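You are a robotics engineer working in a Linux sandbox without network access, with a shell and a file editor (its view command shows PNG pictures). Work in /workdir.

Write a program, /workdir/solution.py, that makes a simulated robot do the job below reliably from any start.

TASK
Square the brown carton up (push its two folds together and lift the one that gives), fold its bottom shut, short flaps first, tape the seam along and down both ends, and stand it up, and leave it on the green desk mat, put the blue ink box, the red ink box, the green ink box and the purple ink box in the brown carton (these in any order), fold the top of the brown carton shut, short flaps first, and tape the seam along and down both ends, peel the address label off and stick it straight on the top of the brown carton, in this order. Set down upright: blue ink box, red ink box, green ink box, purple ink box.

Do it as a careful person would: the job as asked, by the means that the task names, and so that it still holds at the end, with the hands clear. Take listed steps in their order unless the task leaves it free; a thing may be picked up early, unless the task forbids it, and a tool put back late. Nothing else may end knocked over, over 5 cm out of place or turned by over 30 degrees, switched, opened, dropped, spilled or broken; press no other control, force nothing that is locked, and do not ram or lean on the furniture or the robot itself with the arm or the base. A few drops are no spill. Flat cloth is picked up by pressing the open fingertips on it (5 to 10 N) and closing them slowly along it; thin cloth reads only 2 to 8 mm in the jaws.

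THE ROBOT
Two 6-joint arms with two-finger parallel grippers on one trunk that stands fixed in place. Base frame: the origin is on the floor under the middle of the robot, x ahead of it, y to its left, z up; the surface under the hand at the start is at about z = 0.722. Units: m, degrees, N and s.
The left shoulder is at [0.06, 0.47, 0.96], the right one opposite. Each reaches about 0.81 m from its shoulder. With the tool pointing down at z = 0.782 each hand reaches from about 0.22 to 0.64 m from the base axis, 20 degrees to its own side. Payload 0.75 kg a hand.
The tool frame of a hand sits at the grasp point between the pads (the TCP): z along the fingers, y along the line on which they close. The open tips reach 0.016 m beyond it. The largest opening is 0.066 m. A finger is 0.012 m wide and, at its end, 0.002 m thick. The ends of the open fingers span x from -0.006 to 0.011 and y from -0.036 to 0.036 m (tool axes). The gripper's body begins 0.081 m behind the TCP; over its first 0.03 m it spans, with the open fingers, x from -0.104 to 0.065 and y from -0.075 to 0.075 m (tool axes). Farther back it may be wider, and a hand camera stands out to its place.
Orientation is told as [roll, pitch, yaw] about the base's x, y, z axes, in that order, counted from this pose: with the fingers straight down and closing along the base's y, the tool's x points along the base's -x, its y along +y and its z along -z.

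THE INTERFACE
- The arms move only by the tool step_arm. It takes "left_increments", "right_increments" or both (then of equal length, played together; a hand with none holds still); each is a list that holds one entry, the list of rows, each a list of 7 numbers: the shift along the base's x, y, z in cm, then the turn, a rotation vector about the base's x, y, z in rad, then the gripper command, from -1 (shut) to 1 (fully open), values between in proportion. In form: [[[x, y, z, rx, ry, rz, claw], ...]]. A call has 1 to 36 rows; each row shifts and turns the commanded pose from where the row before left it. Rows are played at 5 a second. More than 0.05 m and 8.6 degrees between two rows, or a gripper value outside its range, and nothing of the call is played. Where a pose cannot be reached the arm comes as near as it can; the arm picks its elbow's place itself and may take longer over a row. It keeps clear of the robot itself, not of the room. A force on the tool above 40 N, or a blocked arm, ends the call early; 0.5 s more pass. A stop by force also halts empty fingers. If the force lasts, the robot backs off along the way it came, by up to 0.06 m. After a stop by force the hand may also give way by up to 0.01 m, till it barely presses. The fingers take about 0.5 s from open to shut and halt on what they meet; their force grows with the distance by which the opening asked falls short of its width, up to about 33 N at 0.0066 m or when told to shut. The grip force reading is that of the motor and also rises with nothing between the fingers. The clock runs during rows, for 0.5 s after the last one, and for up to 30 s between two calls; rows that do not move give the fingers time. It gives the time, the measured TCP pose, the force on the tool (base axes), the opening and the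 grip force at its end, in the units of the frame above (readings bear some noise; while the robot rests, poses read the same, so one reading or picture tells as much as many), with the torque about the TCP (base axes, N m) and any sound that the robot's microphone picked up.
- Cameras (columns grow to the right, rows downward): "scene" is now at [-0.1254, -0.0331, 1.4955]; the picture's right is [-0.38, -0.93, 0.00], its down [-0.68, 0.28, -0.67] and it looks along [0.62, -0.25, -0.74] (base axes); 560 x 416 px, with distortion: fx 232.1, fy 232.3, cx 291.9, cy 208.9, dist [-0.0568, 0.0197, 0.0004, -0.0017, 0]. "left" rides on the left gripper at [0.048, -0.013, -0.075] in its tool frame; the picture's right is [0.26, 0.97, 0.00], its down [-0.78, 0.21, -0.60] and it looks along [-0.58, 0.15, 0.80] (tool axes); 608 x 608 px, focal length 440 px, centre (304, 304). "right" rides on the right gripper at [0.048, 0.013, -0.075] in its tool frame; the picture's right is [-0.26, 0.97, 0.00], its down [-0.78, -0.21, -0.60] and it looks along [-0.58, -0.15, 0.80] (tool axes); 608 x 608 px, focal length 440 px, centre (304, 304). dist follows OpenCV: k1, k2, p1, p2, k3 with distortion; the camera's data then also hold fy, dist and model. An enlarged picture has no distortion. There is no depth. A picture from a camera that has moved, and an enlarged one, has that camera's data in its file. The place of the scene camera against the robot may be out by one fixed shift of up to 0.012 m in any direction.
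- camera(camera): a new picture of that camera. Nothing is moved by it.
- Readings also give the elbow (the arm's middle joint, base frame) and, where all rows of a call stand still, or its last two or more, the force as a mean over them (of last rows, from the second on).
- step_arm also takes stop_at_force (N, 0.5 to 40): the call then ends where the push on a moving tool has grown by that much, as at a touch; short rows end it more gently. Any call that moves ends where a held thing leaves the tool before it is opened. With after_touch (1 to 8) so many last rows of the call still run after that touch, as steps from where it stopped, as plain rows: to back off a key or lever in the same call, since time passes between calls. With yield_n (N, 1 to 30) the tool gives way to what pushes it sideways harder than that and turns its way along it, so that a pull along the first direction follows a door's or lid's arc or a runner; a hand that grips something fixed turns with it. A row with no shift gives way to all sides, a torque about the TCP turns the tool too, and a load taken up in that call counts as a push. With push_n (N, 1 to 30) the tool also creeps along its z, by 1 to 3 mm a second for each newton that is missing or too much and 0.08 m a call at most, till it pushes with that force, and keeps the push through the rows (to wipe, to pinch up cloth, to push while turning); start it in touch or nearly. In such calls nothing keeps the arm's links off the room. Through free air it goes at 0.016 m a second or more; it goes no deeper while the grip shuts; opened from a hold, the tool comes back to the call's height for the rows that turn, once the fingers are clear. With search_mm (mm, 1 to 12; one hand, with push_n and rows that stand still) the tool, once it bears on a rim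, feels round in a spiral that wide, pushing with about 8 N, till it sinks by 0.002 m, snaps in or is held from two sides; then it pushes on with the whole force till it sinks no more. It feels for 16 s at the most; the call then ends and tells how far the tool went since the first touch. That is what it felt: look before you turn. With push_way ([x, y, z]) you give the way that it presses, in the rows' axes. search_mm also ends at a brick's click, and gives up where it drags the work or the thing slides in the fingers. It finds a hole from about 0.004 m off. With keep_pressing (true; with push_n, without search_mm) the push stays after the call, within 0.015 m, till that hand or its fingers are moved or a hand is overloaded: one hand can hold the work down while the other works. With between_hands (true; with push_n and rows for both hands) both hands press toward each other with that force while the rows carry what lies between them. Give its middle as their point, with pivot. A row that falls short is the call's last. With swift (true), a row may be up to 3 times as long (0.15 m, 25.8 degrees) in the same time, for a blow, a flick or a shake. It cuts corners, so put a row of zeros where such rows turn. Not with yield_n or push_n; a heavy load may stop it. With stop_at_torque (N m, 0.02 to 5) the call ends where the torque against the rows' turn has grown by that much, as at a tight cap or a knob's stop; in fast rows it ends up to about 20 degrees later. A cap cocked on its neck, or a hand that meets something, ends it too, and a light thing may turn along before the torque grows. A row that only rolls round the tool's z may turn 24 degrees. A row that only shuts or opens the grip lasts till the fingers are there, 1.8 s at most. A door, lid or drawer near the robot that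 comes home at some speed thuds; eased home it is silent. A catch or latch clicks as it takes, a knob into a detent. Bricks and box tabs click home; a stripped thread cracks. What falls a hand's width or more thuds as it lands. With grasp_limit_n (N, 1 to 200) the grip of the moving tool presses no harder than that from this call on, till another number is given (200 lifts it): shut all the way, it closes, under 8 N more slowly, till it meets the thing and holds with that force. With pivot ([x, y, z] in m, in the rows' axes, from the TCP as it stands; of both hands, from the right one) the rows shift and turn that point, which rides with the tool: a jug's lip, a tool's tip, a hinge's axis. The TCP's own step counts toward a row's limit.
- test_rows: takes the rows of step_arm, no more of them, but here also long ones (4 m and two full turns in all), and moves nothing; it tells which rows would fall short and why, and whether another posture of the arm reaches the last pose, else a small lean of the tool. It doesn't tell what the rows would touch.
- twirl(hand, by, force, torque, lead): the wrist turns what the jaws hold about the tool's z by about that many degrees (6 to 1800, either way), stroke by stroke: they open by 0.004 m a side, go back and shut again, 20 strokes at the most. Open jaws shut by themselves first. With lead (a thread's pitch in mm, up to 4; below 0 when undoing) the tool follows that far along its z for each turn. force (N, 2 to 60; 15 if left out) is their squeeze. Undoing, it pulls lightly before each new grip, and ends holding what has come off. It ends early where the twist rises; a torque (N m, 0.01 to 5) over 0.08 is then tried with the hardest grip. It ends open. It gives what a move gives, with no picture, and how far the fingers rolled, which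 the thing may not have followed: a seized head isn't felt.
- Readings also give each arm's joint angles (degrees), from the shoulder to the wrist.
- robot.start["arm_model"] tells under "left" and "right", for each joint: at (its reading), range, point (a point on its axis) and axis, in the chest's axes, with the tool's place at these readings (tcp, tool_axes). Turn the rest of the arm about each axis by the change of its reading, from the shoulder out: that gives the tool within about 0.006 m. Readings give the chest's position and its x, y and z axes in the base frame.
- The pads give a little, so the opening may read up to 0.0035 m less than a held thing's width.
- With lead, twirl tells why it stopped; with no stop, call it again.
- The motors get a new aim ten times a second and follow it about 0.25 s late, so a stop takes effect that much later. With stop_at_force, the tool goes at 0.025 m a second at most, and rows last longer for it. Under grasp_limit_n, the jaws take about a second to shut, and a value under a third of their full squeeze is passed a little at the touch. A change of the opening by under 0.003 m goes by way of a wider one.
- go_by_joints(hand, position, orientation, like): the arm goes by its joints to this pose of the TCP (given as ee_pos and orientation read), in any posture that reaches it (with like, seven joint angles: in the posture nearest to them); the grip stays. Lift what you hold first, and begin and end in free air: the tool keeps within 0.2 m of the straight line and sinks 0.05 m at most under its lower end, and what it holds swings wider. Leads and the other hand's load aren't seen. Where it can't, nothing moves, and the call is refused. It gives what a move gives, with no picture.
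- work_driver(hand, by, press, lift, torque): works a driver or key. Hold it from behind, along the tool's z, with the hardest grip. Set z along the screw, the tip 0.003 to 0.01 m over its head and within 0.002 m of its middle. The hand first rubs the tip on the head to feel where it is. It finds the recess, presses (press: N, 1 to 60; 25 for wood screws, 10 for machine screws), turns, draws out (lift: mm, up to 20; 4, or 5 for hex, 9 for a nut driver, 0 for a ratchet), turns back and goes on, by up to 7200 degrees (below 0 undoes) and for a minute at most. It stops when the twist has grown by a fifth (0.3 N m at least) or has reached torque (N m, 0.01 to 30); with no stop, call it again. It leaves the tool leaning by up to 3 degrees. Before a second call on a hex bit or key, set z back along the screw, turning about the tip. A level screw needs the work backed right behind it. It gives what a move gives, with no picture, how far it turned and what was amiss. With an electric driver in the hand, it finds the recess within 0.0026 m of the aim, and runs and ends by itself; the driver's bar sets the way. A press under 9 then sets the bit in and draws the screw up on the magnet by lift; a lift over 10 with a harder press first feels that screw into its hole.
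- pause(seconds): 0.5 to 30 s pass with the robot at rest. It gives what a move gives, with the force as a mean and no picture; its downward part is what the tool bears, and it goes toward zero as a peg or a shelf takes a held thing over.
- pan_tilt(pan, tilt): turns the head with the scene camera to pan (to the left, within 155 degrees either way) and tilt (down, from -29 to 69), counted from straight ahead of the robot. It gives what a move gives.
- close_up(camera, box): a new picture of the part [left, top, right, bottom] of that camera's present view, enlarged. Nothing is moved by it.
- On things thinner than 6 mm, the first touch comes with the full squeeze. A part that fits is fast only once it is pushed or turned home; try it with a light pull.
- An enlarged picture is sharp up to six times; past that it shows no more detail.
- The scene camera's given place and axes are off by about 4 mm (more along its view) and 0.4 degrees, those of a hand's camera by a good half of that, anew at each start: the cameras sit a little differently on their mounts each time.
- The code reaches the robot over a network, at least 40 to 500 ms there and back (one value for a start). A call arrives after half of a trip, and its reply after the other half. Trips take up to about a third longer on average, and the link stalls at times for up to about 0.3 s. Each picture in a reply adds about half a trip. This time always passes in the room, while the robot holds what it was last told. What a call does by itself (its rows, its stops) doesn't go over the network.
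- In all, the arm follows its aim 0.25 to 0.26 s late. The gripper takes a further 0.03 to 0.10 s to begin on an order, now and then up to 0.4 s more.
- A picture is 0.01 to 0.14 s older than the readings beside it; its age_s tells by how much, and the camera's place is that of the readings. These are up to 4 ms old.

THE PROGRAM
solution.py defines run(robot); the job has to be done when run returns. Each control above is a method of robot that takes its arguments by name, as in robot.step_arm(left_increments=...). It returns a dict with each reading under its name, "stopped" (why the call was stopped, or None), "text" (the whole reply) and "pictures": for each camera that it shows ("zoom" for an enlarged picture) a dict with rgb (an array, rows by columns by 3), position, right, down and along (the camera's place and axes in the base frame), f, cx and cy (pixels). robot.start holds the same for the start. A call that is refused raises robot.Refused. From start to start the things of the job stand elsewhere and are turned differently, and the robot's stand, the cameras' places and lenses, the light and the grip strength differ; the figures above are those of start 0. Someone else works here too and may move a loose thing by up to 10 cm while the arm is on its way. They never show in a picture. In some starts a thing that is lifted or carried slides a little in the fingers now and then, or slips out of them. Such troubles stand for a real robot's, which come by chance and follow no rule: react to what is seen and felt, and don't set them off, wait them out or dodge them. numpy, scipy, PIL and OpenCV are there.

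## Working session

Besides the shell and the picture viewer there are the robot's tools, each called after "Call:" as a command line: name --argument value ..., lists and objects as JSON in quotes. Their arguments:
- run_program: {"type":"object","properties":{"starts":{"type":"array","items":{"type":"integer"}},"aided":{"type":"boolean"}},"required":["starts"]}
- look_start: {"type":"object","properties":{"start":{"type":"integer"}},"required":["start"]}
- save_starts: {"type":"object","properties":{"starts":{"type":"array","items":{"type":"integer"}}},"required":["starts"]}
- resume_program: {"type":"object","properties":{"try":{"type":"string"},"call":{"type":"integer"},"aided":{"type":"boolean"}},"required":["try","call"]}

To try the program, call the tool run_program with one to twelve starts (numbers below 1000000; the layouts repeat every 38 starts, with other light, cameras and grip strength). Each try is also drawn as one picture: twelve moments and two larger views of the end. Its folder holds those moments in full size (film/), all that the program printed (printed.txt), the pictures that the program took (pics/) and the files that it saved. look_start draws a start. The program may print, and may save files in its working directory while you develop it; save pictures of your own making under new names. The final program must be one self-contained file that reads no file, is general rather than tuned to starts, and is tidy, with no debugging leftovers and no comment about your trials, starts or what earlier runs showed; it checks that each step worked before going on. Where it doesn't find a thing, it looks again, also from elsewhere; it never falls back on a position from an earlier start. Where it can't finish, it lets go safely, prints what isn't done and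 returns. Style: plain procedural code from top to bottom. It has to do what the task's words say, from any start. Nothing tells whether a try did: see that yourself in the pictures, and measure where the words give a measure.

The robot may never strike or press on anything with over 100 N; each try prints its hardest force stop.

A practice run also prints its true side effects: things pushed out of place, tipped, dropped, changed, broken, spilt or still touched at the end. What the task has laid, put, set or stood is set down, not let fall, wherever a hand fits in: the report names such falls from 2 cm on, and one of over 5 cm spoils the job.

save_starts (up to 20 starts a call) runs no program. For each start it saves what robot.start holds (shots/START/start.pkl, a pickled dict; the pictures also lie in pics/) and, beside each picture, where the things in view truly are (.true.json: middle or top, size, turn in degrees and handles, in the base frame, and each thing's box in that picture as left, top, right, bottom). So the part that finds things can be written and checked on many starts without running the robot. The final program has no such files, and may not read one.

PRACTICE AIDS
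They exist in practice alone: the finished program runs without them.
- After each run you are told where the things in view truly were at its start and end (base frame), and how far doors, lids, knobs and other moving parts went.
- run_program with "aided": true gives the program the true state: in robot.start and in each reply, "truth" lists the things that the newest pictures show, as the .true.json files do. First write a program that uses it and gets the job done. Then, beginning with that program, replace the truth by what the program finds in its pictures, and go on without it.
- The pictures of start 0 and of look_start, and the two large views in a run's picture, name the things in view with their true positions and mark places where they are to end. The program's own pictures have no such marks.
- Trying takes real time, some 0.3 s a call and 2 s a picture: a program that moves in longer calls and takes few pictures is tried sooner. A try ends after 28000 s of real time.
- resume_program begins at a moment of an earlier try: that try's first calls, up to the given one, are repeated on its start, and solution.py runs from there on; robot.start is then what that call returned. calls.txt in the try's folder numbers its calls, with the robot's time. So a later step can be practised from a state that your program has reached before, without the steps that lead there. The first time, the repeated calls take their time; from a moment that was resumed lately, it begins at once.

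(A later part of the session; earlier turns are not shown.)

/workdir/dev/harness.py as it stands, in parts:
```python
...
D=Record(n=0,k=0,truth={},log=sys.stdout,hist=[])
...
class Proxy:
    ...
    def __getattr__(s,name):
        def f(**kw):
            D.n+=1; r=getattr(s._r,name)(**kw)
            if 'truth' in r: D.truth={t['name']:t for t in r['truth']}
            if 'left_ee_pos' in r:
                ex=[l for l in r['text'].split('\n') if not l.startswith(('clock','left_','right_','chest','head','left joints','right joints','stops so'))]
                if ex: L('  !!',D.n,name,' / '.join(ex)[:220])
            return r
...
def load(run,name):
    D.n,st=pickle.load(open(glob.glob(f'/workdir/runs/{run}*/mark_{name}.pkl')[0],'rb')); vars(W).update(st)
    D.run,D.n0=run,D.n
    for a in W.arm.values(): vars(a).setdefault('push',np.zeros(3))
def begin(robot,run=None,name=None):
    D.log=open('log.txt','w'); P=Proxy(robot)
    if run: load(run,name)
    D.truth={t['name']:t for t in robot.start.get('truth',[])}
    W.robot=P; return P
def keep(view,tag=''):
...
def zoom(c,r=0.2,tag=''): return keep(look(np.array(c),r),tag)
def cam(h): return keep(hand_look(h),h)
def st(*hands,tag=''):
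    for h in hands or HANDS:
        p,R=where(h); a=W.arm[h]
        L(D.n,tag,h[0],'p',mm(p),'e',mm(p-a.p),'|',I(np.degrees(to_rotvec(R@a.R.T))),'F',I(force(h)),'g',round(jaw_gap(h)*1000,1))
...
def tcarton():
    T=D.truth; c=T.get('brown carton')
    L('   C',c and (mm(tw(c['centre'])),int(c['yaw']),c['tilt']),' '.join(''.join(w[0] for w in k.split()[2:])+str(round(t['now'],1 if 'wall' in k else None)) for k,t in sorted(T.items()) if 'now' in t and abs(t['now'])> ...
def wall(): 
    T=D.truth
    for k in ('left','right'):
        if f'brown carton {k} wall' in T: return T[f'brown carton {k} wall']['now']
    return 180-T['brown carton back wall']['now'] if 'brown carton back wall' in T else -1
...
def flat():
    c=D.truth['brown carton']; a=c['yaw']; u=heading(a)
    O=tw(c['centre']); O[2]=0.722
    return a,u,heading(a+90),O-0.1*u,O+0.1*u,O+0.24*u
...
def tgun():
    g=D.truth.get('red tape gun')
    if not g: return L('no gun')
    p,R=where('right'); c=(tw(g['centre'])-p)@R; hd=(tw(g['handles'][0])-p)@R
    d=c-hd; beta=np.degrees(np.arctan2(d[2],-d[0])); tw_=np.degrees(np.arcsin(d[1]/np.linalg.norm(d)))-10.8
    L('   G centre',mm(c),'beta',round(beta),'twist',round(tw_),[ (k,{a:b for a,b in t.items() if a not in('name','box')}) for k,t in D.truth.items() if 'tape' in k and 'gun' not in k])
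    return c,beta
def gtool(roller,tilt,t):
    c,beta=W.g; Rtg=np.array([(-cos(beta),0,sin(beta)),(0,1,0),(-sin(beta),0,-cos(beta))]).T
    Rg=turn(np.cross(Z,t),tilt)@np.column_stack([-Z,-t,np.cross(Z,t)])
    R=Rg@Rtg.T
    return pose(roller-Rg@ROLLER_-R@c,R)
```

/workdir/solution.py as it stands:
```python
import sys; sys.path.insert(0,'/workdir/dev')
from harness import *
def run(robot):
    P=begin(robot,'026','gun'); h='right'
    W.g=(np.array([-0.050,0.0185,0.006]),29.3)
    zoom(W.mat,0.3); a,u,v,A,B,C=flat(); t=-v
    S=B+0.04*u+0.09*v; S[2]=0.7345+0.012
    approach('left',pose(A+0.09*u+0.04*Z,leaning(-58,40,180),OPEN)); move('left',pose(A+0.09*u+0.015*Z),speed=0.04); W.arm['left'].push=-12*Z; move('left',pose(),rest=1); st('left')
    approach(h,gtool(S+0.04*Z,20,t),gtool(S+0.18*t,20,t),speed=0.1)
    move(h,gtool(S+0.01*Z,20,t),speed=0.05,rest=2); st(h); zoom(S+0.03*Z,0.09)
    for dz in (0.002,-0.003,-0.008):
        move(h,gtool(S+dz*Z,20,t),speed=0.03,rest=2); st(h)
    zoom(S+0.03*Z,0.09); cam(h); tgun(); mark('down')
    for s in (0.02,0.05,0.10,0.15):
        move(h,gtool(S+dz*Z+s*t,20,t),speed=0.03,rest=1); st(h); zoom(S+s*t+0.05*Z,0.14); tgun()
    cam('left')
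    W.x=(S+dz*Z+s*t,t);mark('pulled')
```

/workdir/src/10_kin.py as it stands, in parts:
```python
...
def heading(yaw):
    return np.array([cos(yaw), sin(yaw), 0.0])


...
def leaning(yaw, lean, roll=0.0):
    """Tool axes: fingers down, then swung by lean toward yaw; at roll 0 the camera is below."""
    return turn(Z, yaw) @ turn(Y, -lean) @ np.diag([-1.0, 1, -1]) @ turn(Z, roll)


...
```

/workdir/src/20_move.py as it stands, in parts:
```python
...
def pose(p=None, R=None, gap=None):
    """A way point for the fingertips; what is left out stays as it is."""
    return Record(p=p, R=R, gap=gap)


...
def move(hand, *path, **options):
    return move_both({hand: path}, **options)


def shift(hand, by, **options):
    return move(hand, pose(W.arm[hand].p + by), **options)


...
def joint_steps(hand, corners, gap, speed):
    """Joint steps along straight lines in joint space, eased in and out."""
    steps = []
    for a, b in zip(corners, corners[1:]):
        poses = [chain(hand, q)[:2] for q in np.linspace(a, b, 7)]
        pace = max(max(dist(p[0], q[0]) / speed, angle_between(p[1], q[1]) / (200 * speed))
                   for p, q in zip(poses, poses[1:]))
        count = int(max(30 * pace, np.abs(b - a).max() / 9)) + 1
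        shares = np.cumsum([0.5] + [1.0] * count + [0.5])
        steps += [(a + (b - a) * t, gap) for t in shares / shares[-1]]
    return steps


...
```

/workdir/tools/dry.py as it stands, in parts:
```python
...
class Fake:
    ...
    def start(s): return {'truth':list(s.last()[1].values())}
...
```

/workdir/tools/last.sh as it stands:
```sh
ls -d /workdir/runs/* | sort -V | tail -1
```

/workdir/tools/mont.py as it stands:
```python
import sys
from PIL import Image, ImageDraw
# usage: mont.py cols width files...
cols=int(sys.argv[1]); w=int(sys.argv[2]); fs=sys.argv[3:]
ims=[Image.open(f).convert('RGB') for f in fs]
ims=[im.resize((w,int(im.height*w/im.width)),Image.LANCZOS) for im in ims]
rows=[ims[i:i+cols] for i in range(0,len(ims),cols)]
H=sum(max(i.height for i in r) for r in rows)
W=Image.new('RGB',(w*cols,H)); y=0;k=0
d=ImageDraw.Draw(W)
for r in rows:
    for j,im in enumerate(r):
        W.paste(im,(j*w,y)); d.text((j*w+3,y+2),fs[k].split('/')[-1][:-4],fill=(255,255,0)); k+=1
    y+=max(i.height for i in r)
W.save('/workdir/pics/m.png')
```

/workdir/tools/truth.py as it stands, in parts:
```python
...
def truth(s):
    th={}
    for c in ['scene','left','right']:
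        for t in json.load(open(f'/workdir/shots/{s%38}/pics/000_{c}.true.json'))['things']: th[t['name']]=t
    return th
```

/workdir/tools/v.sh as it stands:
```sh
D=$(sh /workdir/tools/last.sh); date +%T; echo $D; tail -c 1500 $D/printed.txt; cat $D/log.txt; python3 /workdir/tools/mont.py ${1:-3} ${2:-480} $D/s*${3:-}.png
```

Call:
resume_program --try "026_start18" --call 70 --aided true

```text
start 18: the program crashed; ended at 160 s after 7 calls; force stops 0; side effects: ink carton left is still touched; wp gun is still touched; picture: runs/027_start18/film.png
truly, at the start (base frame, m): brown carton middle [0.472, -0.085, 0.724], turned -96.0 degrees; green desk mat top [0.47, -0.09, 0.722], turned -90.0 degrees; blue ink box middle [0.378, 0.166, 0.751], turned 46.0 degrees; brown carton inside top [0.423, -0.08, 0.795], turned -96.0 degrees; red ink box middle [0.362, 0.252, 0.751], turned -64.0 degrees; green ink box middle [0.514, 0.183, 0.751], turned -73.0 degrees; purple ink box middle [0.451, 0.26, 0.751], turned 61.0 degrees; address label middle [0.629, 0.224, 0.795], turned -110.0 degrees; brown carton left bottom flap middle [0.389, -0.046, 0.73], turned to 0.0 degrees (shut 90.0, open 0.0); brown carton front bottom flap middle [0.382, -0.076, 0.724], turned to 0.0 degrees (shut 90.0, open 0.0); brown carton left wall middle [0.476, -0.056, 0.73], turned to 2.0 degrees (shut 90.0, open 0.0); brown carton back bottom flap middle [0.367, -0.215, 0.733], turned to 0.0 degrees (shut 90.0, open 0.0); brown carton back wall middle [0.457, -0.225, 0.733], turned to 178.0 degrees (shut 90.0, open 0.0); brown carton left top flap middle [0.563, -0.065, 0.73], turned to 0.0 degrees (shut 90.0, open 0.0); brown carton front top flap middle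 [0.563, -0.095, 0.724], turned to 0.0 degrees (shut 90.0, open 0.0); brown carton back top flap middle [0.548, -0.234, 0.733], turned to 0.0 degrees (shut 90.0, open 0.0)
truly, at the end (base frame, m): brown carton middle [0.473, -0.086, 0.724], turned -96.0 degrees; green desk mat top [0.47, -0.09, 0.722], turned -90.0 degrees; blue ink box middle [0.378, 0.166, 0.751], turned 46.0 degrees; brown carton inside top [0.424, -0.08, 0.795], turned -96.0 degrees; red ink box middle [0.362, 0.252, 0.751], turned -64.0 degrees; green ink box middle [0.514, 0.183, 0.751], turned -73.0 degrees; purple ink box middle [0.451, 0.26, 0.751], turned 61.0 degrees; address label middle [0.629, 0.224, 0.795], turned -110.0 degrees; brown carton left wall middle [0.476, -0.056, 0.73], turned to 2.0 degrees (shut 90.0, open 0.0); red tape gun middle [0.528, -0.273, 0.884], turned -106.0 degrees; brown carton left bottom flap middle [0.389, -0.046, 0.73], turned to 0.0 degrees (shut 90.0, open 0.0); brown carton front bottom flap middle [0.382, -0.076, 0.724], turned to 0.0 degrees (shut 90.0, open 0.0); brown carton left top flap middle [0.563, -0.065, 0.73], turned to 0.0 degrees (shut 90.0, open 0.0); brown carton front top flap middle [0.564, -0.096, 0.724], turned to 0.1 degrees (shut 90.0, open 0.0); brown carton back wall middle [0.458, -0.225, 0.732], turned to 178.0 degrees (shut 90.0, open 0.0); brown carton back bottom flap middle [0.367, -0.215, 0.732], turned to 0.0 degrees (shut 90.0, open 0.0)
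truly, parts that move: brown carton left bottom flap turns from 90 (shut) to 0 (open) degrees: 0 at the start, 0 to 0 on the way, 0 at the end; brown carton front bottom flap turns from 90 (shut) to 0 (open) degrees: 0 at the start, 0 to 0 on the way, 0 at the end; brown carton left wall turns from 90 (shut) to 0 (open) degrees: 2 at the start, 2 to 2 on the way, 2 at the end; brown carton back bottom flap turns from 90 (shut) to 0 (open) degrees: 0 at the start, 0 to 0 on the way, 0 at the end; brown carton back wall turns from 90 (shut) to 0 (open) degrees: 178 at the start, 178 to 178 on the way, 178 at the end; brown carton left top flap turns from 90 (shut) to 0 (open) degrees: 0 at the start, 0 to 0 on the way, 0 at the end; brown carton front top flap turns from 90 (shut) to 0 (open) degrees: 0 at the start, 0 to 0.1 on the way, 0.1 at the end; brown carton back top flap turns from 90 (shut) to 0 (open) degrees: 0 at the start, 0 to 0 on the way, 0 at the end
Traceback (most recent call last):
  File "solution.py", line 9, in run
    approach(h,gtool(S+0.04*Z,20,t),gtool(S+0.18*t,20,t),speed=0.1)
    ~~~~~~~~^^^^^^^^^^^^^^^^^^^^^^^^^^^^^^^^^^^^^^^^^^^^^^^^^^^^^^^
  File "/workdir/src/20_move.py", line 234, in approach
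    return travel(hand, q, path[0].gap, speed)
  File "/workdir/src/20_move.py", line 192, in travel
    go_by_joints(hand, goal)
    ~~~~~~~~~~~~^^^^^^^^^^^^
  File "/workdir/src/20_move.py", line 203, in go_by_joints
    note(W.robot.go_by_joints(hand=hand, position=p.tolist(), orientation=angles.tolist(),
         ~~~~~~~~~~~~~~~~~~~~^^^^^^^^^^^^^^^^^^^^^^^^^^^^^^^^^^^^^^^^^^^^^^^^^^^^^^^^^^^^^
  File "/workdir/dev/harness.py", line 15, in f
    D.n+=1; r=getattr(s._r,name)(**kw)
              ~~~~~~~~~~~~~~~~~~^^^^^^
Refused: it found no way there; nothing moved
```

```bash
cd /workdir && sh tools/v.sh 3 520
```

```text
03:42:36
/workdir/runs/027_start18
Traceback (most recent call last):
  File "solution.py", line 9, in run
    approach(h,gtool(S+0.04*Z,20,t),gtool(S+0.18*t,20,t),speed=0.1)
    ~~~~~~~~^^^^^^^^^^^^^^^^^^^^^^^^^^^^^^^^^^^^^^^^^^^^^^^^^^^^^^^
  File "/workdir/src/20_move.py", line 234, in approach
    return travel(hand, q, path[0].gap, speed)
  File "/workdir/src/20_move.py", line 192, in travel
    go_by_joints(hand, goal)
    ~~~~~~~~~~~~^^^^^^^^^^^^
  File "/workdir/src/20_move.py", line 203, in go_by_joints
    note(W.robot.go_by_joints(hand=hand, position=p.tolist(), orientation=angles.tolist(),
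         ~~~~~~~~~~~~~~~~~~~~^^^^^^^^^^^^^^^^^^^^^^^^^^^^^^^^^^^^^^^^^^^^^^^^^^^^^^^^^^^^^
  File "/workdir/dev/harness.py", line 15, in f
    D.n+=1; r=getattr(s._r,name)(**kw)
              ~~~~~~~~~~~~~~~~~~^^^^^^
Refused: it found no way there; nothing moved
74  l p 473 -76 737 e 0 0 0 | -1 0 0 F -4 7 12 g 65.9
  !! 75 step_arm right hand out of reach, approached as far as the arm can: row 22 (row 22: the arm can't take that pose from this posture; short by 0.002 m and 3.0 degrees)
```

View /workdir/pics/m.png

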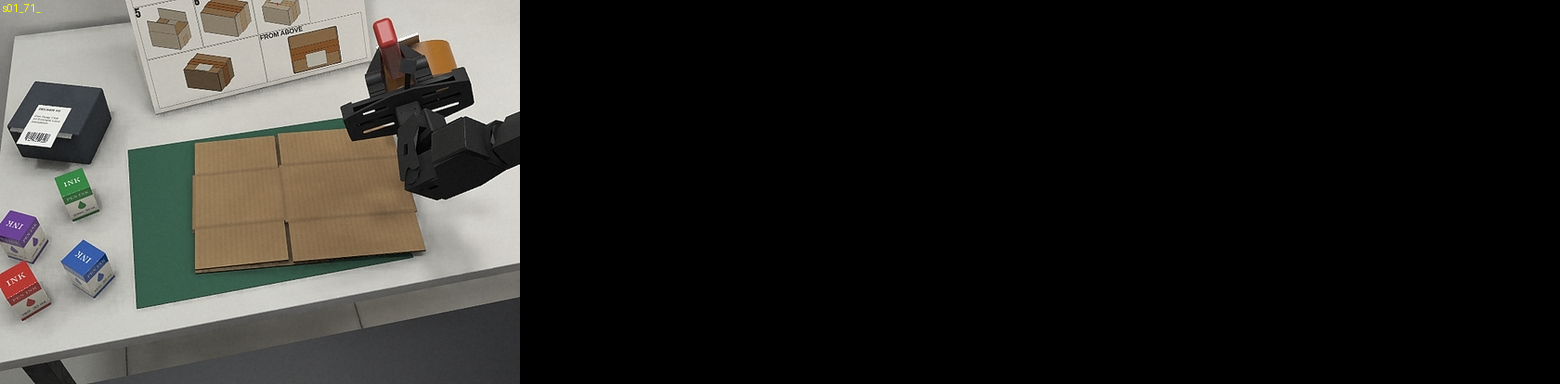

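```bash
cd /workdir && python3 - <<'E'
s=open('src/20_move.py').read()
s=s.replace('''    steps = []
    for a, b in zip(corners, corners[1:]):
        poses =''','''    steps, legs = [], []
    for a, b in zip(corners, corners[1:]):
        if a[4] * b[4] < 0:  # Through the stretched wrist only that one joint may move.
            straight, bend = a + (b - a) * a[4] / (a[4] - b[4]), np.eye(6)[4] * 9 * np.sign(a[4])
            legs += [(a, straight + bend), (straight + bend, straight - bend), (straight - bend, b)]
        else:
            legs.append((a, b))
    for a, b in legs:
        poses =''')
open('src/20_move.py','w').write(s)
E
python3 tools/dry.py | tail -1
```

```text
dry ok, calls 92
```

Call:
resume_program --try "026_start18" --call 70 --aided true

```text
start 18: the program ran to its end; ended at 182 s after 22 calls; force stops 0; side effects: ink carton left is still touched; wp gun is still touched; picture: runs/028_start18/film.png
truly, at the start (base frame, m): brown carton middle [0.472, -0.085, 0.724], turned -96.0 degrees; green desk mat top [0.47, -0.09, 0.722], turned -90.0 degrees; blue ink box middle [0.378, 0.166, 0.751], turned 46.0 degrees; brown carton inside top [0.423, -0.08, 0.795], turned -96.0 degrees; red ink box middle [0.362, 0.252, 0.751], turned -64.0 degrees; green ink box middle [0.514, 0.183, 0.751], turned -73.0 degrees; purple ink box middle [0.451, 0.26, 0.751], turned 61.0 degrees; address label middle [0.629, 0.224, 0.795], turned -110.0 degrees; brown carton left bottom flap middle [0.389, -0.046, 0.73], turned to 0.0 degrees (shut 90.0, open 0.0); brown carton front bottom flap middle [0.382, -0.076, 0.724], turned to 0.0 degrees (shut 90.0, open 0.0); brown carton left wall middle [0.476, -0.056, 0.73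], turned to 2.0 degrees (shut 90.0, open 0.0); brown carton back bottom flap middle [0.367, -0.215, 0.733], turned to 0.0 degrees (shut 90.0, open 0.0); brown carton back wall middle [0.457, -0.225, 0.733], turned to 178.0 degrees (shut 90.0, open 0.0); brown carton left top flap middle [0.563, -0.065, 0.73], turned to 0.0 degrees (shut 90.0, open 0.0); brown carton front top flap middle [0.563, -0.095, 0.724], turned to 0.0 degrees (shut 90.0, open 0.0); brown carton back top flap middle [0.548, -0.234, 0.733], turned to 0.0 degrees (shut 90.0, open 0.0)
truly, at the end (base frame, m): brown carton middle [0.473, -0.086, 0.724], turned -96.0 degrees; green desk mat top [0.47, -0.09, 0.722], turned -90.0 degrees; blue ink box middle [0.378, 0.166, 0.751], turned 46.0 degrees; brown carton inside top [0.423, -0.081, 0.795], turned -96.0 degrees; red ink box middle [0.362, 0.252, 0.751], turned -64.0 degrees; green ink box middle [0.514, 0.183, 0.751], turned -73.0 degrees; purple ink box middle [0.451, 0.26, 0.751], turned 61.0 degrees; address label middle [0.629, 0.224, 0.795], turned -110.0 degrees; brown carton left wall middle [0.476, -0.056, 0.73], turned to 2.0 degrees (shut 90.0, open 0.0); red tape gun middle [0.4, -0.217, 0.896], turned -4.0 degrees; brown carton left bottom flap middle [0.389, -0.047, 0.73], turned to 0.0 degrees (shut 90.0, open 0.0); brown carton front bottom flap middle [0.382, -0.076, 0.724], turned to 0.1 degrees (shut 90.0, open 0.0); brown carton left top flap middle [0.563, -0.065, 0.73], turned to 0.0 degrees (shut 90.0, open 0.0); brown carton front top flap middle [0.564, -0.096, 0.724], turned to 0.1 degrees (shut 90.0, open 0.0); brown carton back wall middle [0.458, -0.225, 0.732], turned to 178.0 degrees (shut 90.0, open 0.0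); brown carton back bottom flap middle [0.367, -0.215, 0.732], turned to 0.0 degrees (shut 90.0, open 0.0)
truly, parts that move: brown carton left bottom flap turns from 90 (shut) to 0 (open) degrees: 0 at the start, 0 to 0 on the way, 0 at the end; brown carton front bottom flap turns from 90 (shut) to 0 (open) degrees: 0 at the start, 0 to 0.1 on the way, 0.1 at the end; brown carton left wall turns from 90 (shut) to 0 (open) degrees: 2 at the start, 2 to 2 on the way, 2 at the end; brown carton back bottom flap turns from 90 (shut) to 0 (open) degrees: 0 at the start, 0 to 0 on the way, 0 at the end; brown carton back wall turns from 90 (shut) to 0 (open) degrees: 178 at the start, 178 to 178 on the way, 178 at the end; brown carton left top flap turns from 90 (shut) to 0 (open) degrees: 0 at the start, 0 to 0 on the way, 0 at the end; brown carton front top flap turns from 90 (shut) to 0 (open) degrees: 0 at the start, 0 to 0.1 on the way, 0.1 at the end; brown carton back top flap turns from 90 (shut) to 0 (open) degrees: 0 at the start, 0 to 0.6 on the way, 0.5 at the end
```

```bash
cd /workdir && sh tools/v.sh 3 520
```

```text
03:45:39
/workdir/runs/028_start18
74  l p 472 -77 738 e 0 -1 1 | 0 0 0 F -5 7 11 g 65.9
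77  r p 514 -214 939 e 0 -2 -5 | 0 1 -1 F 0 0 0 g 21.8
79  r p 515 -214 935 e 1 -2 -1 | 0 1 -1 F 0 0 2 g 21.8
80  r p 517 -213 935 e 3 -1 4 | 1 0 -1 F 1 -1 4 g 21.8
81  r p 517 -213 934 e 3 -1 8 | 1 -1 -1 F 1 0 8 g 21.8
   G centre -51 17 5 beta 30 twist 0 []
== mark down call 83 t 169.8
84  r p 499 -212 934 e 5 -3 7 | 0 -2 0 F 9 2 -2 g 21.8
   G centre -51 16 6 beta 30 twist 0 []
86  r p 469 -209 934 e 5 -2 7 | 0 -2 0 F 8 2 -2 g 21.8
   G centre -51 17 6 beta 30 twist 0 []
88  r p 418 -203 933 e 4 -2 6 | 0 -2 0 F 6 1 -1 g 21.8
   G centre -49 17 6 beta 30 twist 0 []
90  r p 368 -197 933 e 3 -1 6 | 1 -2 0 F 7 1 0 g 21.8
   G centre -50 17 7 beta 30 twist 0 []
== mark pulled call 92 t 181.0
```

View /workdir/pics/m.png

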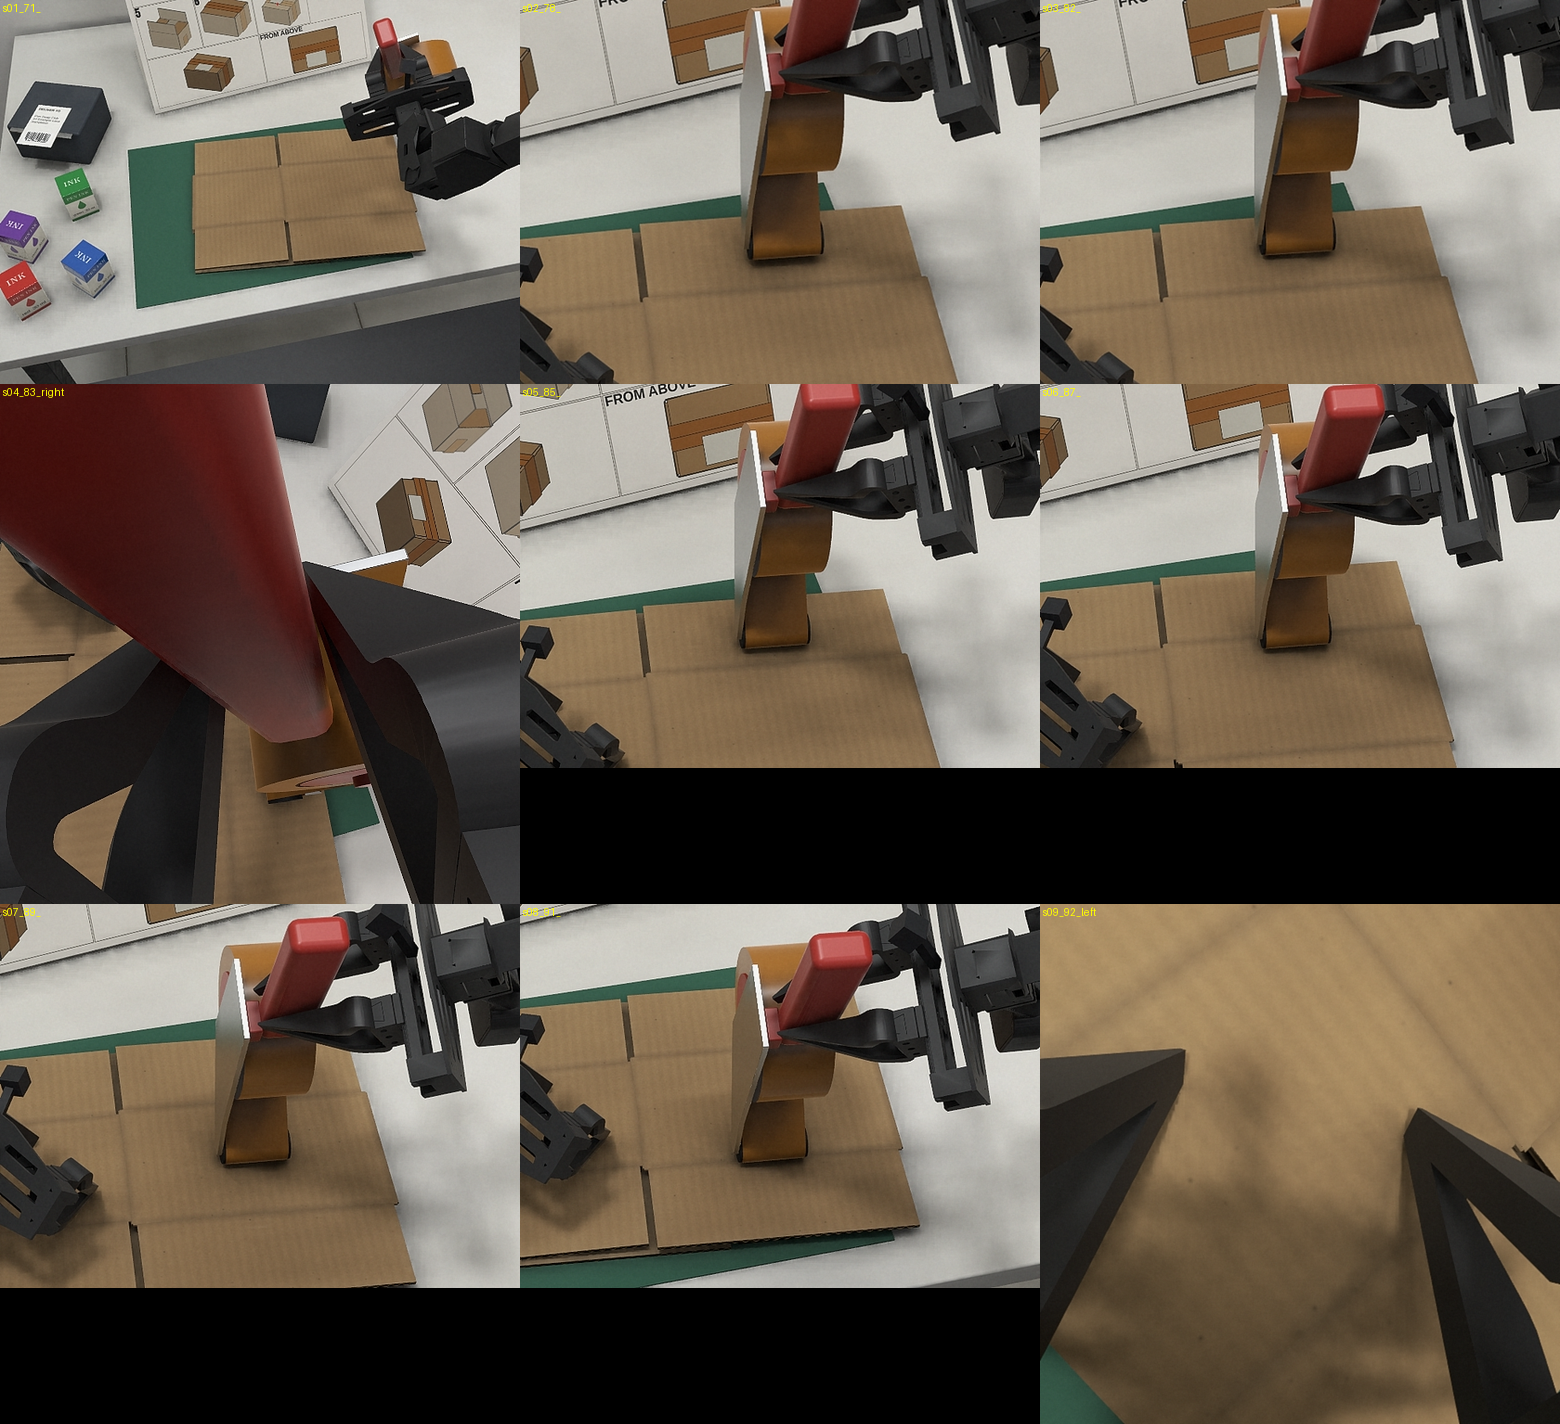

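```bash
cd /workdir && cat > solution.py <<'E'
import sys; sys.path.insert(0,'/workdir/dev')
from harness import *
def run(robot):
    P=begin(robot,'028','pulled'); h='right'
    S,t=W.x
    W.arm['left'].push=0*Z; shift('left',0.03*Z)
    move('left',pose(np.array([0.46,-0.03,0.79]),leaning(-70,65,90)))
    def lk(): 
        cam('left'); zoom(S+0.05*Z+0.05*X,0.16); st(h)
    lk()
    move(h,gtool(S+0.03*Z,20,t),speed=0.03,rest=1); lk()
    move(h,gtool(S+0.03*Z-0.14*t,45,t),speed=0.06,rest=1)
    move(h,gtool(S-0.008*Z-0.14*t,45,t),speed=0.03,rest=5); lk()
    move(h,gtool(S-0.008*Z-0.04*t,45,t),speed=0.03,rest=1); lk(); tcarton()
E
python3 tools/dry.py | tail -1
```

```text
dry ok, calls 106
```

Call:
resume_program --try "028_start18" --call 92 --aided true

```text
start 18: the program ran to its end; ended at 201 s after 14 calls; force stops 0; side effects: wp gun is still touched; picture: runs/029_start18/film.png
truly, at the start (base frame, m): brown carton middle [0.472, -0.085, 0.724], turned -96.0 degrees; green desk mat top [0.47, -0.09, 0.722], turned -90.0 degrees; blue ink box middle [0.378, 0.166, 0.751], turned 46.0 degrees; brown carton inside top [0.423, -0.08, 0.795], turned -96.0 degrees; red ink box middle [0.362, 0.252, 0.751], turned -64.0 degrees; green ink box middle [0.514, 0.183, 0.751], turned -73.0 degrees; purple ink box middle [0.451, 0.26, 0.751], turned 61.0 degrees; address label middle [0.629, 0.224, 0.795], turned -110.0 degrees; brown carton left bottom flap middle [0.389, -0.046, 0.73], turned to 0.0 degrees (shut 90.0, open 0.0); brown carton front bottom flap middle [0.382, -0.076, 0.724], turned to 0.0 degrees (shut 90.0, open 0.0); brown carton left wall middle [0.476, -0.056, 0.73], turned to 2.0 degrees (shut 90.0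, open 0.0); brown carton back bottom flap middle [0.367, -0.215, 0.733], turned to 0.0 degrees (shut 90.0, open 0.0); brown carton back wall middle [0.457, -0.225, 0.733], turned to 178.0 degrees (shut 90.0, open 0.0); brown carton left top flap middle [0.563, -0.065, 0.73], turned to 0.0 degrees (shut 90.0, open 0.0); brown carton front top flap middle [0.563, -0.095, 0.724], turned to 0.0 degrees (shut 90.0, open 0.0); brown carton back top flap middle [0.548, -0.234, 0.733], turned to 0.0 degrees (shut 90.0, open 0.0)
truly, at the end (base frame, m): brown carton middle [0.471, -0.085, 0.727], turned -95.0 degrees; green desk mat top [0.47, -0.09, 0.722], turned -90.0 degrees; blue ink box middle [0.378, 0.166, 0.751], turned 46.0 degrees; brown carton inside top [0.421, -0.083, 0.799], turned -95.0 degrees; red ink box middle [0.362, 0.252, 0.751], turned -64.0 degrees; green ink box middle [0.514, 0.183, 0.751], turned -73.0 degrees; purple ink box middle [0.451, 0.26, 0.751], turned 61.0 degrees; address label middle [0.629, 0.224, 0.795], turned -110.0 degrees; brown carton left wall middle [0.473, -0.055, 0.735], turned to 2.0 degrees (shut 90.0, open 0.0); red tape gun middle [0.376, -0.213, 0.876], turned -5.0 degrees; brown carton left bottom flap middle [0.386, -0.047, 0.735], turned to 0.0 degrees (shut 90.0, open 0.0); brown carton front bottom flap middle [0.38, -0.077, 0.727], turned to 0.1 degrees (shut 90.0, open 0.0); brown carton left top flap middle [0.561, -0.063, 0.735], turned to 0.0 degrees (shut 90.0, open 0.0); brown carton front top flap middle [0.562, -0.093, 0.727], turned to 0.0 degrees (shut 90.0, open 0.0); brown carton back bottom flap middle [0.368, -0.216, 0.731], turned to 0.0 degrees (shut 90.0, open 0.0); brown carton right bottom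 flap middle [0.369, -0.246, 0.724], turned to 0.1 degrees (shut 90.0, open 0.0)
truly, parts that move: brown carton left bottom flap turns from 90 (shut) to 0 (open) degrees: 0 at the start, 0 to 0 on the way, 0 at the end; brown carton front bottom flap turns from 90 (shut) to 0 (open) degrees: 0 at the start, 0 to 0.1 on the way, 0.1 at the end; brown carton left wall turns from 90 (shut) to 0 (open) degrees: 2 at the start, 2 to 2 on the way, 2 at the end; brown carton back bottom flap turns from 90 (shut) to 0 (open) degrees: 0 at the start, 0 to 0 on the way, 0 at the end; brown carton back wall turns from 90 (shut) to 0 (open) degrees: 178 at the start, 178 to 178 on the way, 178 at the end; brown carton left top flap turns from 90 (shut) to 0 (open) degrees: 0 at the start, 0 to 0 on the way, 0 at the end; brown carton front top flap turns from 90 (shut) to 0 (open) degrees: 0 at the start, 0 to 0.1 on the way, 0 at the end; brown carton back top flap turns from 90 (shut) to 0 (open) degrees: 0 at the start, 0 to 0.6 on the way, 0.5 at the end
```

```bash
cd /workdir && sh tools/v.sh 4 420
```

```text
03:49:35
/workdir/runs/029_start18
96  r p 367 -197 932 e 2 -1 6 | 1 -2 0 F 4 0 0 g 21.8
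99  r p 364 -197 952 e -1 -1 -4 | 0 1 0 F 2 0 -11 g 21.8
103  r p 430 -202 894 e 2 1 8 | 0 -3 1 F -2 0 7 g 21.8
106  r p 332 -191 893 e 3 1 7 | 0 -3 1 F 5 1 -3 g 21.8
   C ('470 -86 727', -95, 2) lw2.0
```

View /workdir/pics/m.png

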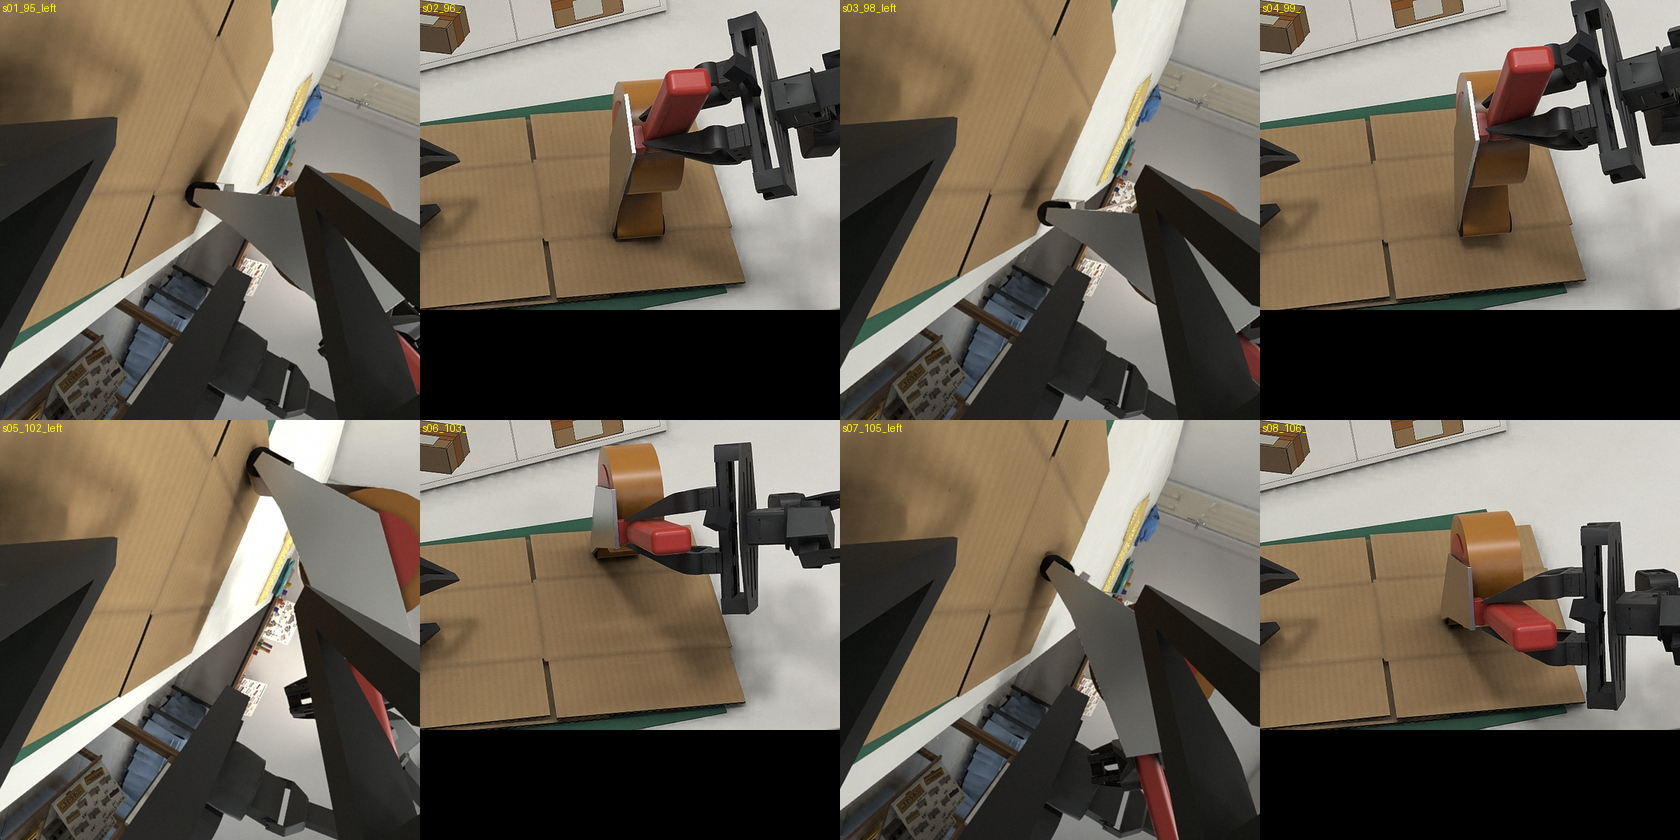

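```bash
cd /workdir && cat > solution.py <<'E'
import sys; sys.path.insert(0,'/workdir/dev')
from harness import *
def run(robot):
    P=begin(robot,'028','pulled'); h='right'
    S,t=W.x
    a,u,v,A,B,C=flat()
    W.arm['left'].push=0*Z; shift('left',0.03*Z)
    move('left',pose(np.array([0.48,0.07,0.82]),leaning(-75,65,90)))
    move(h,gtool(S+0.04*Z,20,t),speed=0.05)
    def lk(): 
        cam('left'); st(h); tcarton()
    for S,tilt,dz in ((A+0.07*u+0.01*v,0,-0.014),(A+0.17*u+0.0*v,-20,-0.01),(A+0.17*u-0.03*v,-38,-0.01),(A+0.17*u+0.07*v,-49,-0.008)):
        S[2]=0.7335+0.012
        if tilt==-49: t=heading(150)
        move(h,gtool(S+0.04*Z,tilt,t),speed=0.08)
        move(h,gtool(S+dz*Z,tilt,t),speed=0.03,rest=8); lk()
        move(h,gtool(S+dz*Z+0.05*t,max(tilt,-38),t),gtool(S+0.04*Z+0.06*t,max(tilt,-38),t),speed=0.03,rest=1); lk(); zoom(S,0.14)
E
python3 tools/dry.py | tail -5
```

```text
Traceback (most recent call last):
  File "/workdir/tools/dry.py", line 27, in <module>
    runpy.run_path('/workdir/solution.py')['run'](Fake()); print('dry ok, calls',H.D.n)
    ~~~~~~~~~~~~~~~~~~~~~~~~~~~~~~~~~~~~~~~~~~~~~^^^^^^^^
  File "/workdir/solution.py", line 15, in run
    move(h,gtool(S+0.04*Z,tilt,t),speed=0.08)
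    ~~~~^^^^^^^^^^^^^^^^^^^^^^^^^^^^^^^^^^^^^
  File "/workdir/src/20_move.py", line 111, in move
    return move_both({hand: path}, **options)
  File "/workdir/src/20_move.py", line 106, in move_both
    raise Stuck("a place is out of reach")
harness.Stuck: a place is out of reach
```

```bash
cd /workdir && python3 - <<'E'
s=open('solution.py').read()
s=s.replace("(A+0.17*u+0.0*v,-20,-0.01),(A+0.17*u-0.03*v,-38,-0.01),(A+0.17*u+0.07*v,-49,-0.008)","(A+0.25*u-0.04*v,-18,-0.01),(A+0.29*u-0.07*v,-37,-0.01),(A+0.31*u-0.08*v,-45,-0.008)").replace("if tilt==-49: t=heading(150)","if tilt<0: t=heading(150)")
open('solution.py','w').write(s)
E
python3 tools/dry.py | tail -1
```

```text
dry ok, calls 119
```

Call:
resume_program --try "028_start18" --call 92 --aided true

```text
start 18: the program crashed; ended at 182 s after 0 calls; force stops 0; side effects: ink carton left is still touched; wp gun is still touched; picture: runs/030_start18/film.png
truly, at the start (base frame, m): brown carton middle [0.472, -0.085, 0.724], turned -96.0 degrees; green desk mat top [0.47, -0.09, 0.722], turned -90.0 degrees; blue ink box middle [0.378, 0.166, 0.751], turned 46.0 degrees; brown carton inside top [0.423, -0.08, 0.795], turned -96.0 degrees; red ink box middle [0.362, 0.252, 0.751], turned -64.0 degrees; green ink box middle [0.514, 0.183, 0.751], turned -73.0 degrees; purple ink box middle [0.451, 0.26, 0.751], turned 61.0 degrees; address label middle [0.629, 0.224, 0.795], turned -110.0 degrees; brown carton left bottom flap middle [0.389, -0.046, 0.73], turned to 0.0 degrees (shut 90.0, open 0.0); brown carton front bottom flap middle [0.382, -0.076, 0.724], turned to 0.0 degrees (shut 90.0, open 0.0); brown carton left wall middle [0.476, -0.056, 0.73], turned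 to 2.0 degrees (shut 90.0, open 0.0); brown carton back bottom flap middle [0.367, -0.215, 0.733], turned to 0.0 degrees (shut 90.0, open 0.0); brown carton back wall middle [0.457, -0.225, 0.733], turned to 178.0 degrees (shut 90.0, open 0.0); brown carton left top flap middle [0.563, -0.065, 0.73], turned to 0.0 degrees (shut 90.0, open 0.0); brown carton front top flap middle [0.563, -0.095, 0.724], turned to 0.0 degrees (shut 90.0, open 0.0); brown carton back top flap middle [0.548, -0.234, 0.733], turned to 0.0 degrees (shut 90.0, open 0.0)
truly, at the end (base frame, m): green desk mat top [0.47, -0.09, 0.722], turned -90.0 degrees; blue ink box middle [0.378, 0.166, 0.751], turned 46.0 degrees; brown carton inside top [0.423, -0.081, 0.795], turned -96.0 degrees; red ink box middle [0.362, 0.252, 0.751], turned -64.0 degrees; green ink box middle [0.514, 0.183, 0.751], turned -73.0 degrees; purple ink box middle [0.451, 0.26, 0.751], turned 61.0 degrees; address label middle [0.629, 0.224, 0.795], turned -110.0 degrees; brown carton left wall middle [0.476, -0.056, 0.73], turned to 2.0 degrees (shut 90.0, open 0.0); red tape gun middle [0.4, -0.217, 0.896], turned -4.0 degrees; brown carton left bottom flap middle [0.389, -0.047, 0.73], turned to 0.0 degrees (shut 90.0, open 0.0); brown carton front bottom flap middle [0.382, -0.076, 0.724], turned to 0.1 degrees (shut 90.0, open 0.0); brown carton left top flap middle [0.563, -0.065, 0.73], turned to 0.0 degrees (shut 90.0, open 0.0); brown carton back wall middle [0.458, -0.225, 0.732], turned to 178.0 degrees (shut 90.0, open 0.0); brown carton back bottom flap middle [0.367, -0.215, 0.732], turned to 0.0 degrees (shut 90.0, open 0.0); brown carton back top flap middle [0.549, -0.235, 0.732], turned to 0.5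 degrees (shut 90.0, open 0.0); label feeder middle [0.667, 0.21, 0.757], turned -110.0 degrees
truly, parts that move: brown carton left bottom flap turns from 90 (shut) to 0 (open) degrees: 0 at the start, 0 to 0 on the way, 0 at the end; brown carton front bottom flap turns from 90 (shut) to 0 (open) degrees: 0 at the start, 0 to 0.1 on the way, 0.1 at the end; brown carton left wall turns from 90 (shut) to 0 (open) degrees: 2 at the start, 2 to 2 on the way, 2 at the end; brown carton back bottom flap turns from 90 (shut) to 0 (open) degrees: 0 at the start, 0 to 0 on the way, 0 at the end; brown carton back wall turns from 90 (shut) to 0 (open) degrees: 178 at the start, 178 to 178 on the way, 178 at the end; brown carton left top flap turns from 90 (shut) to 0 (open) degrees: 0 at the start, 0 to 0 on the way, 0 at the end; brown carton front top flap turns from 90 (shut) to 0 (open) degrees: 0 at the start, 0 to 0 on the way, 0 at the end; brown carton back top flap turns from 90 (shut) to 0 (open) degrees: 0 at the start, 0 to 0.5 on the way, 0.5 at the end
Traceback (most recent call last):
  File "solution.py", line 6, in run
    a,u,v,A,B,C=flat()
                ~~~~^^
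  File "/workdir/dev/harness.py", line 65, in flat
    c=D.truth['brown carton']; a=c['yaw']; u=heading(a)
      ~~~~~~~^^^^^^^^^^^^^^^^
KeyError: 'brown carton'
```

```bash
cd /workdir && sh tools/v.sh 3 420
```

```text
03:51:17
/workdir/runs/030_start18
Traceback (most recent call last):
  File "solution.py", line 6, in run
    a,u,v,A,B,C=flat()
                ~~~~^^
  File "/workdir/dev/harness.py", line 65, in flat
    c=D.truth['brown carton']; a=c['yaw']; u=heading(a)
      ~~~~~~~^^^^^^^^^^^^^^^^
KeyError: 'brown carton'Traceback (most recent call last):
  File "/workdir/tools/mont.py", line 5, in <module>
    ims=[Image.open(f).convert('RGB') for f in fs]
         ~~~~~~~~~~^^^
    fp = builtins.open(filename, "rb")
FileNotFoundError: [Errno 2] No such file or directory: '/workdir/runs/030_start18/s*.png'
```

View /workdir/pics/m.png

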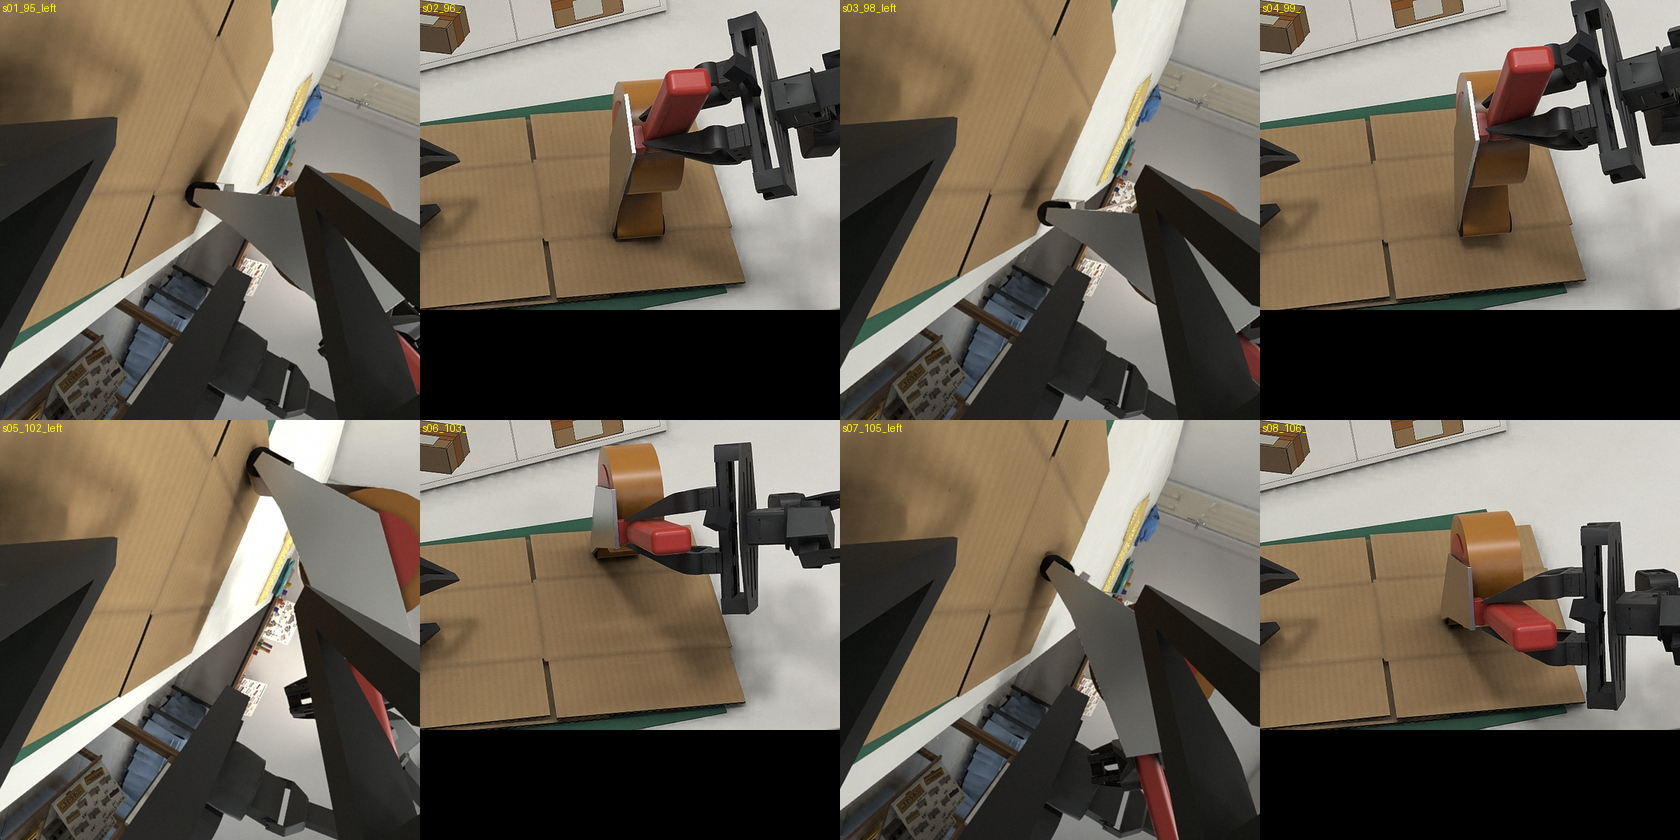

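```bash
cd /workdir && python3 - <<'E'
s=open('dev/harness.py').read()
s=s.replace("if 'truth' in r: D.truth={t['name']:t for t in r['truth']}","if 'truth' in r: D.now={t['name']:t for t in r['truth']}; D.truth={**D.truth,**D.now}")
s=s.replace("    D.truth={t['name']:t for t in robot.start.get('truth',[])}\n","""    for f in sorted(glob.glob(f'/workdir/runs/{run}*/s*.pkl')):
        if int(f.split('/')[-1].split('_')[1])<=D.n: D.truth.update(pickle.load(open(f,'rb'))[1])
    D.now={t['name']:t for t in robot.start.get('truth',[])}; D.truth.update(D.now)
""")
s=s.replace("T=D.truth; c=T.get('brown carton')","T=D.now; c=T.get('brown carton')").replace("def wall(): \n    T=D.truth","def wall(): \n    T=D.now").replace("g=D.truth.get('red tape gun')","g=D.now.get('red tape gun')")
open('dev/harness.py','w').write(s)
E
python3 tools/dry.py | tail -1
```

```text
dry ok, calls 119
```

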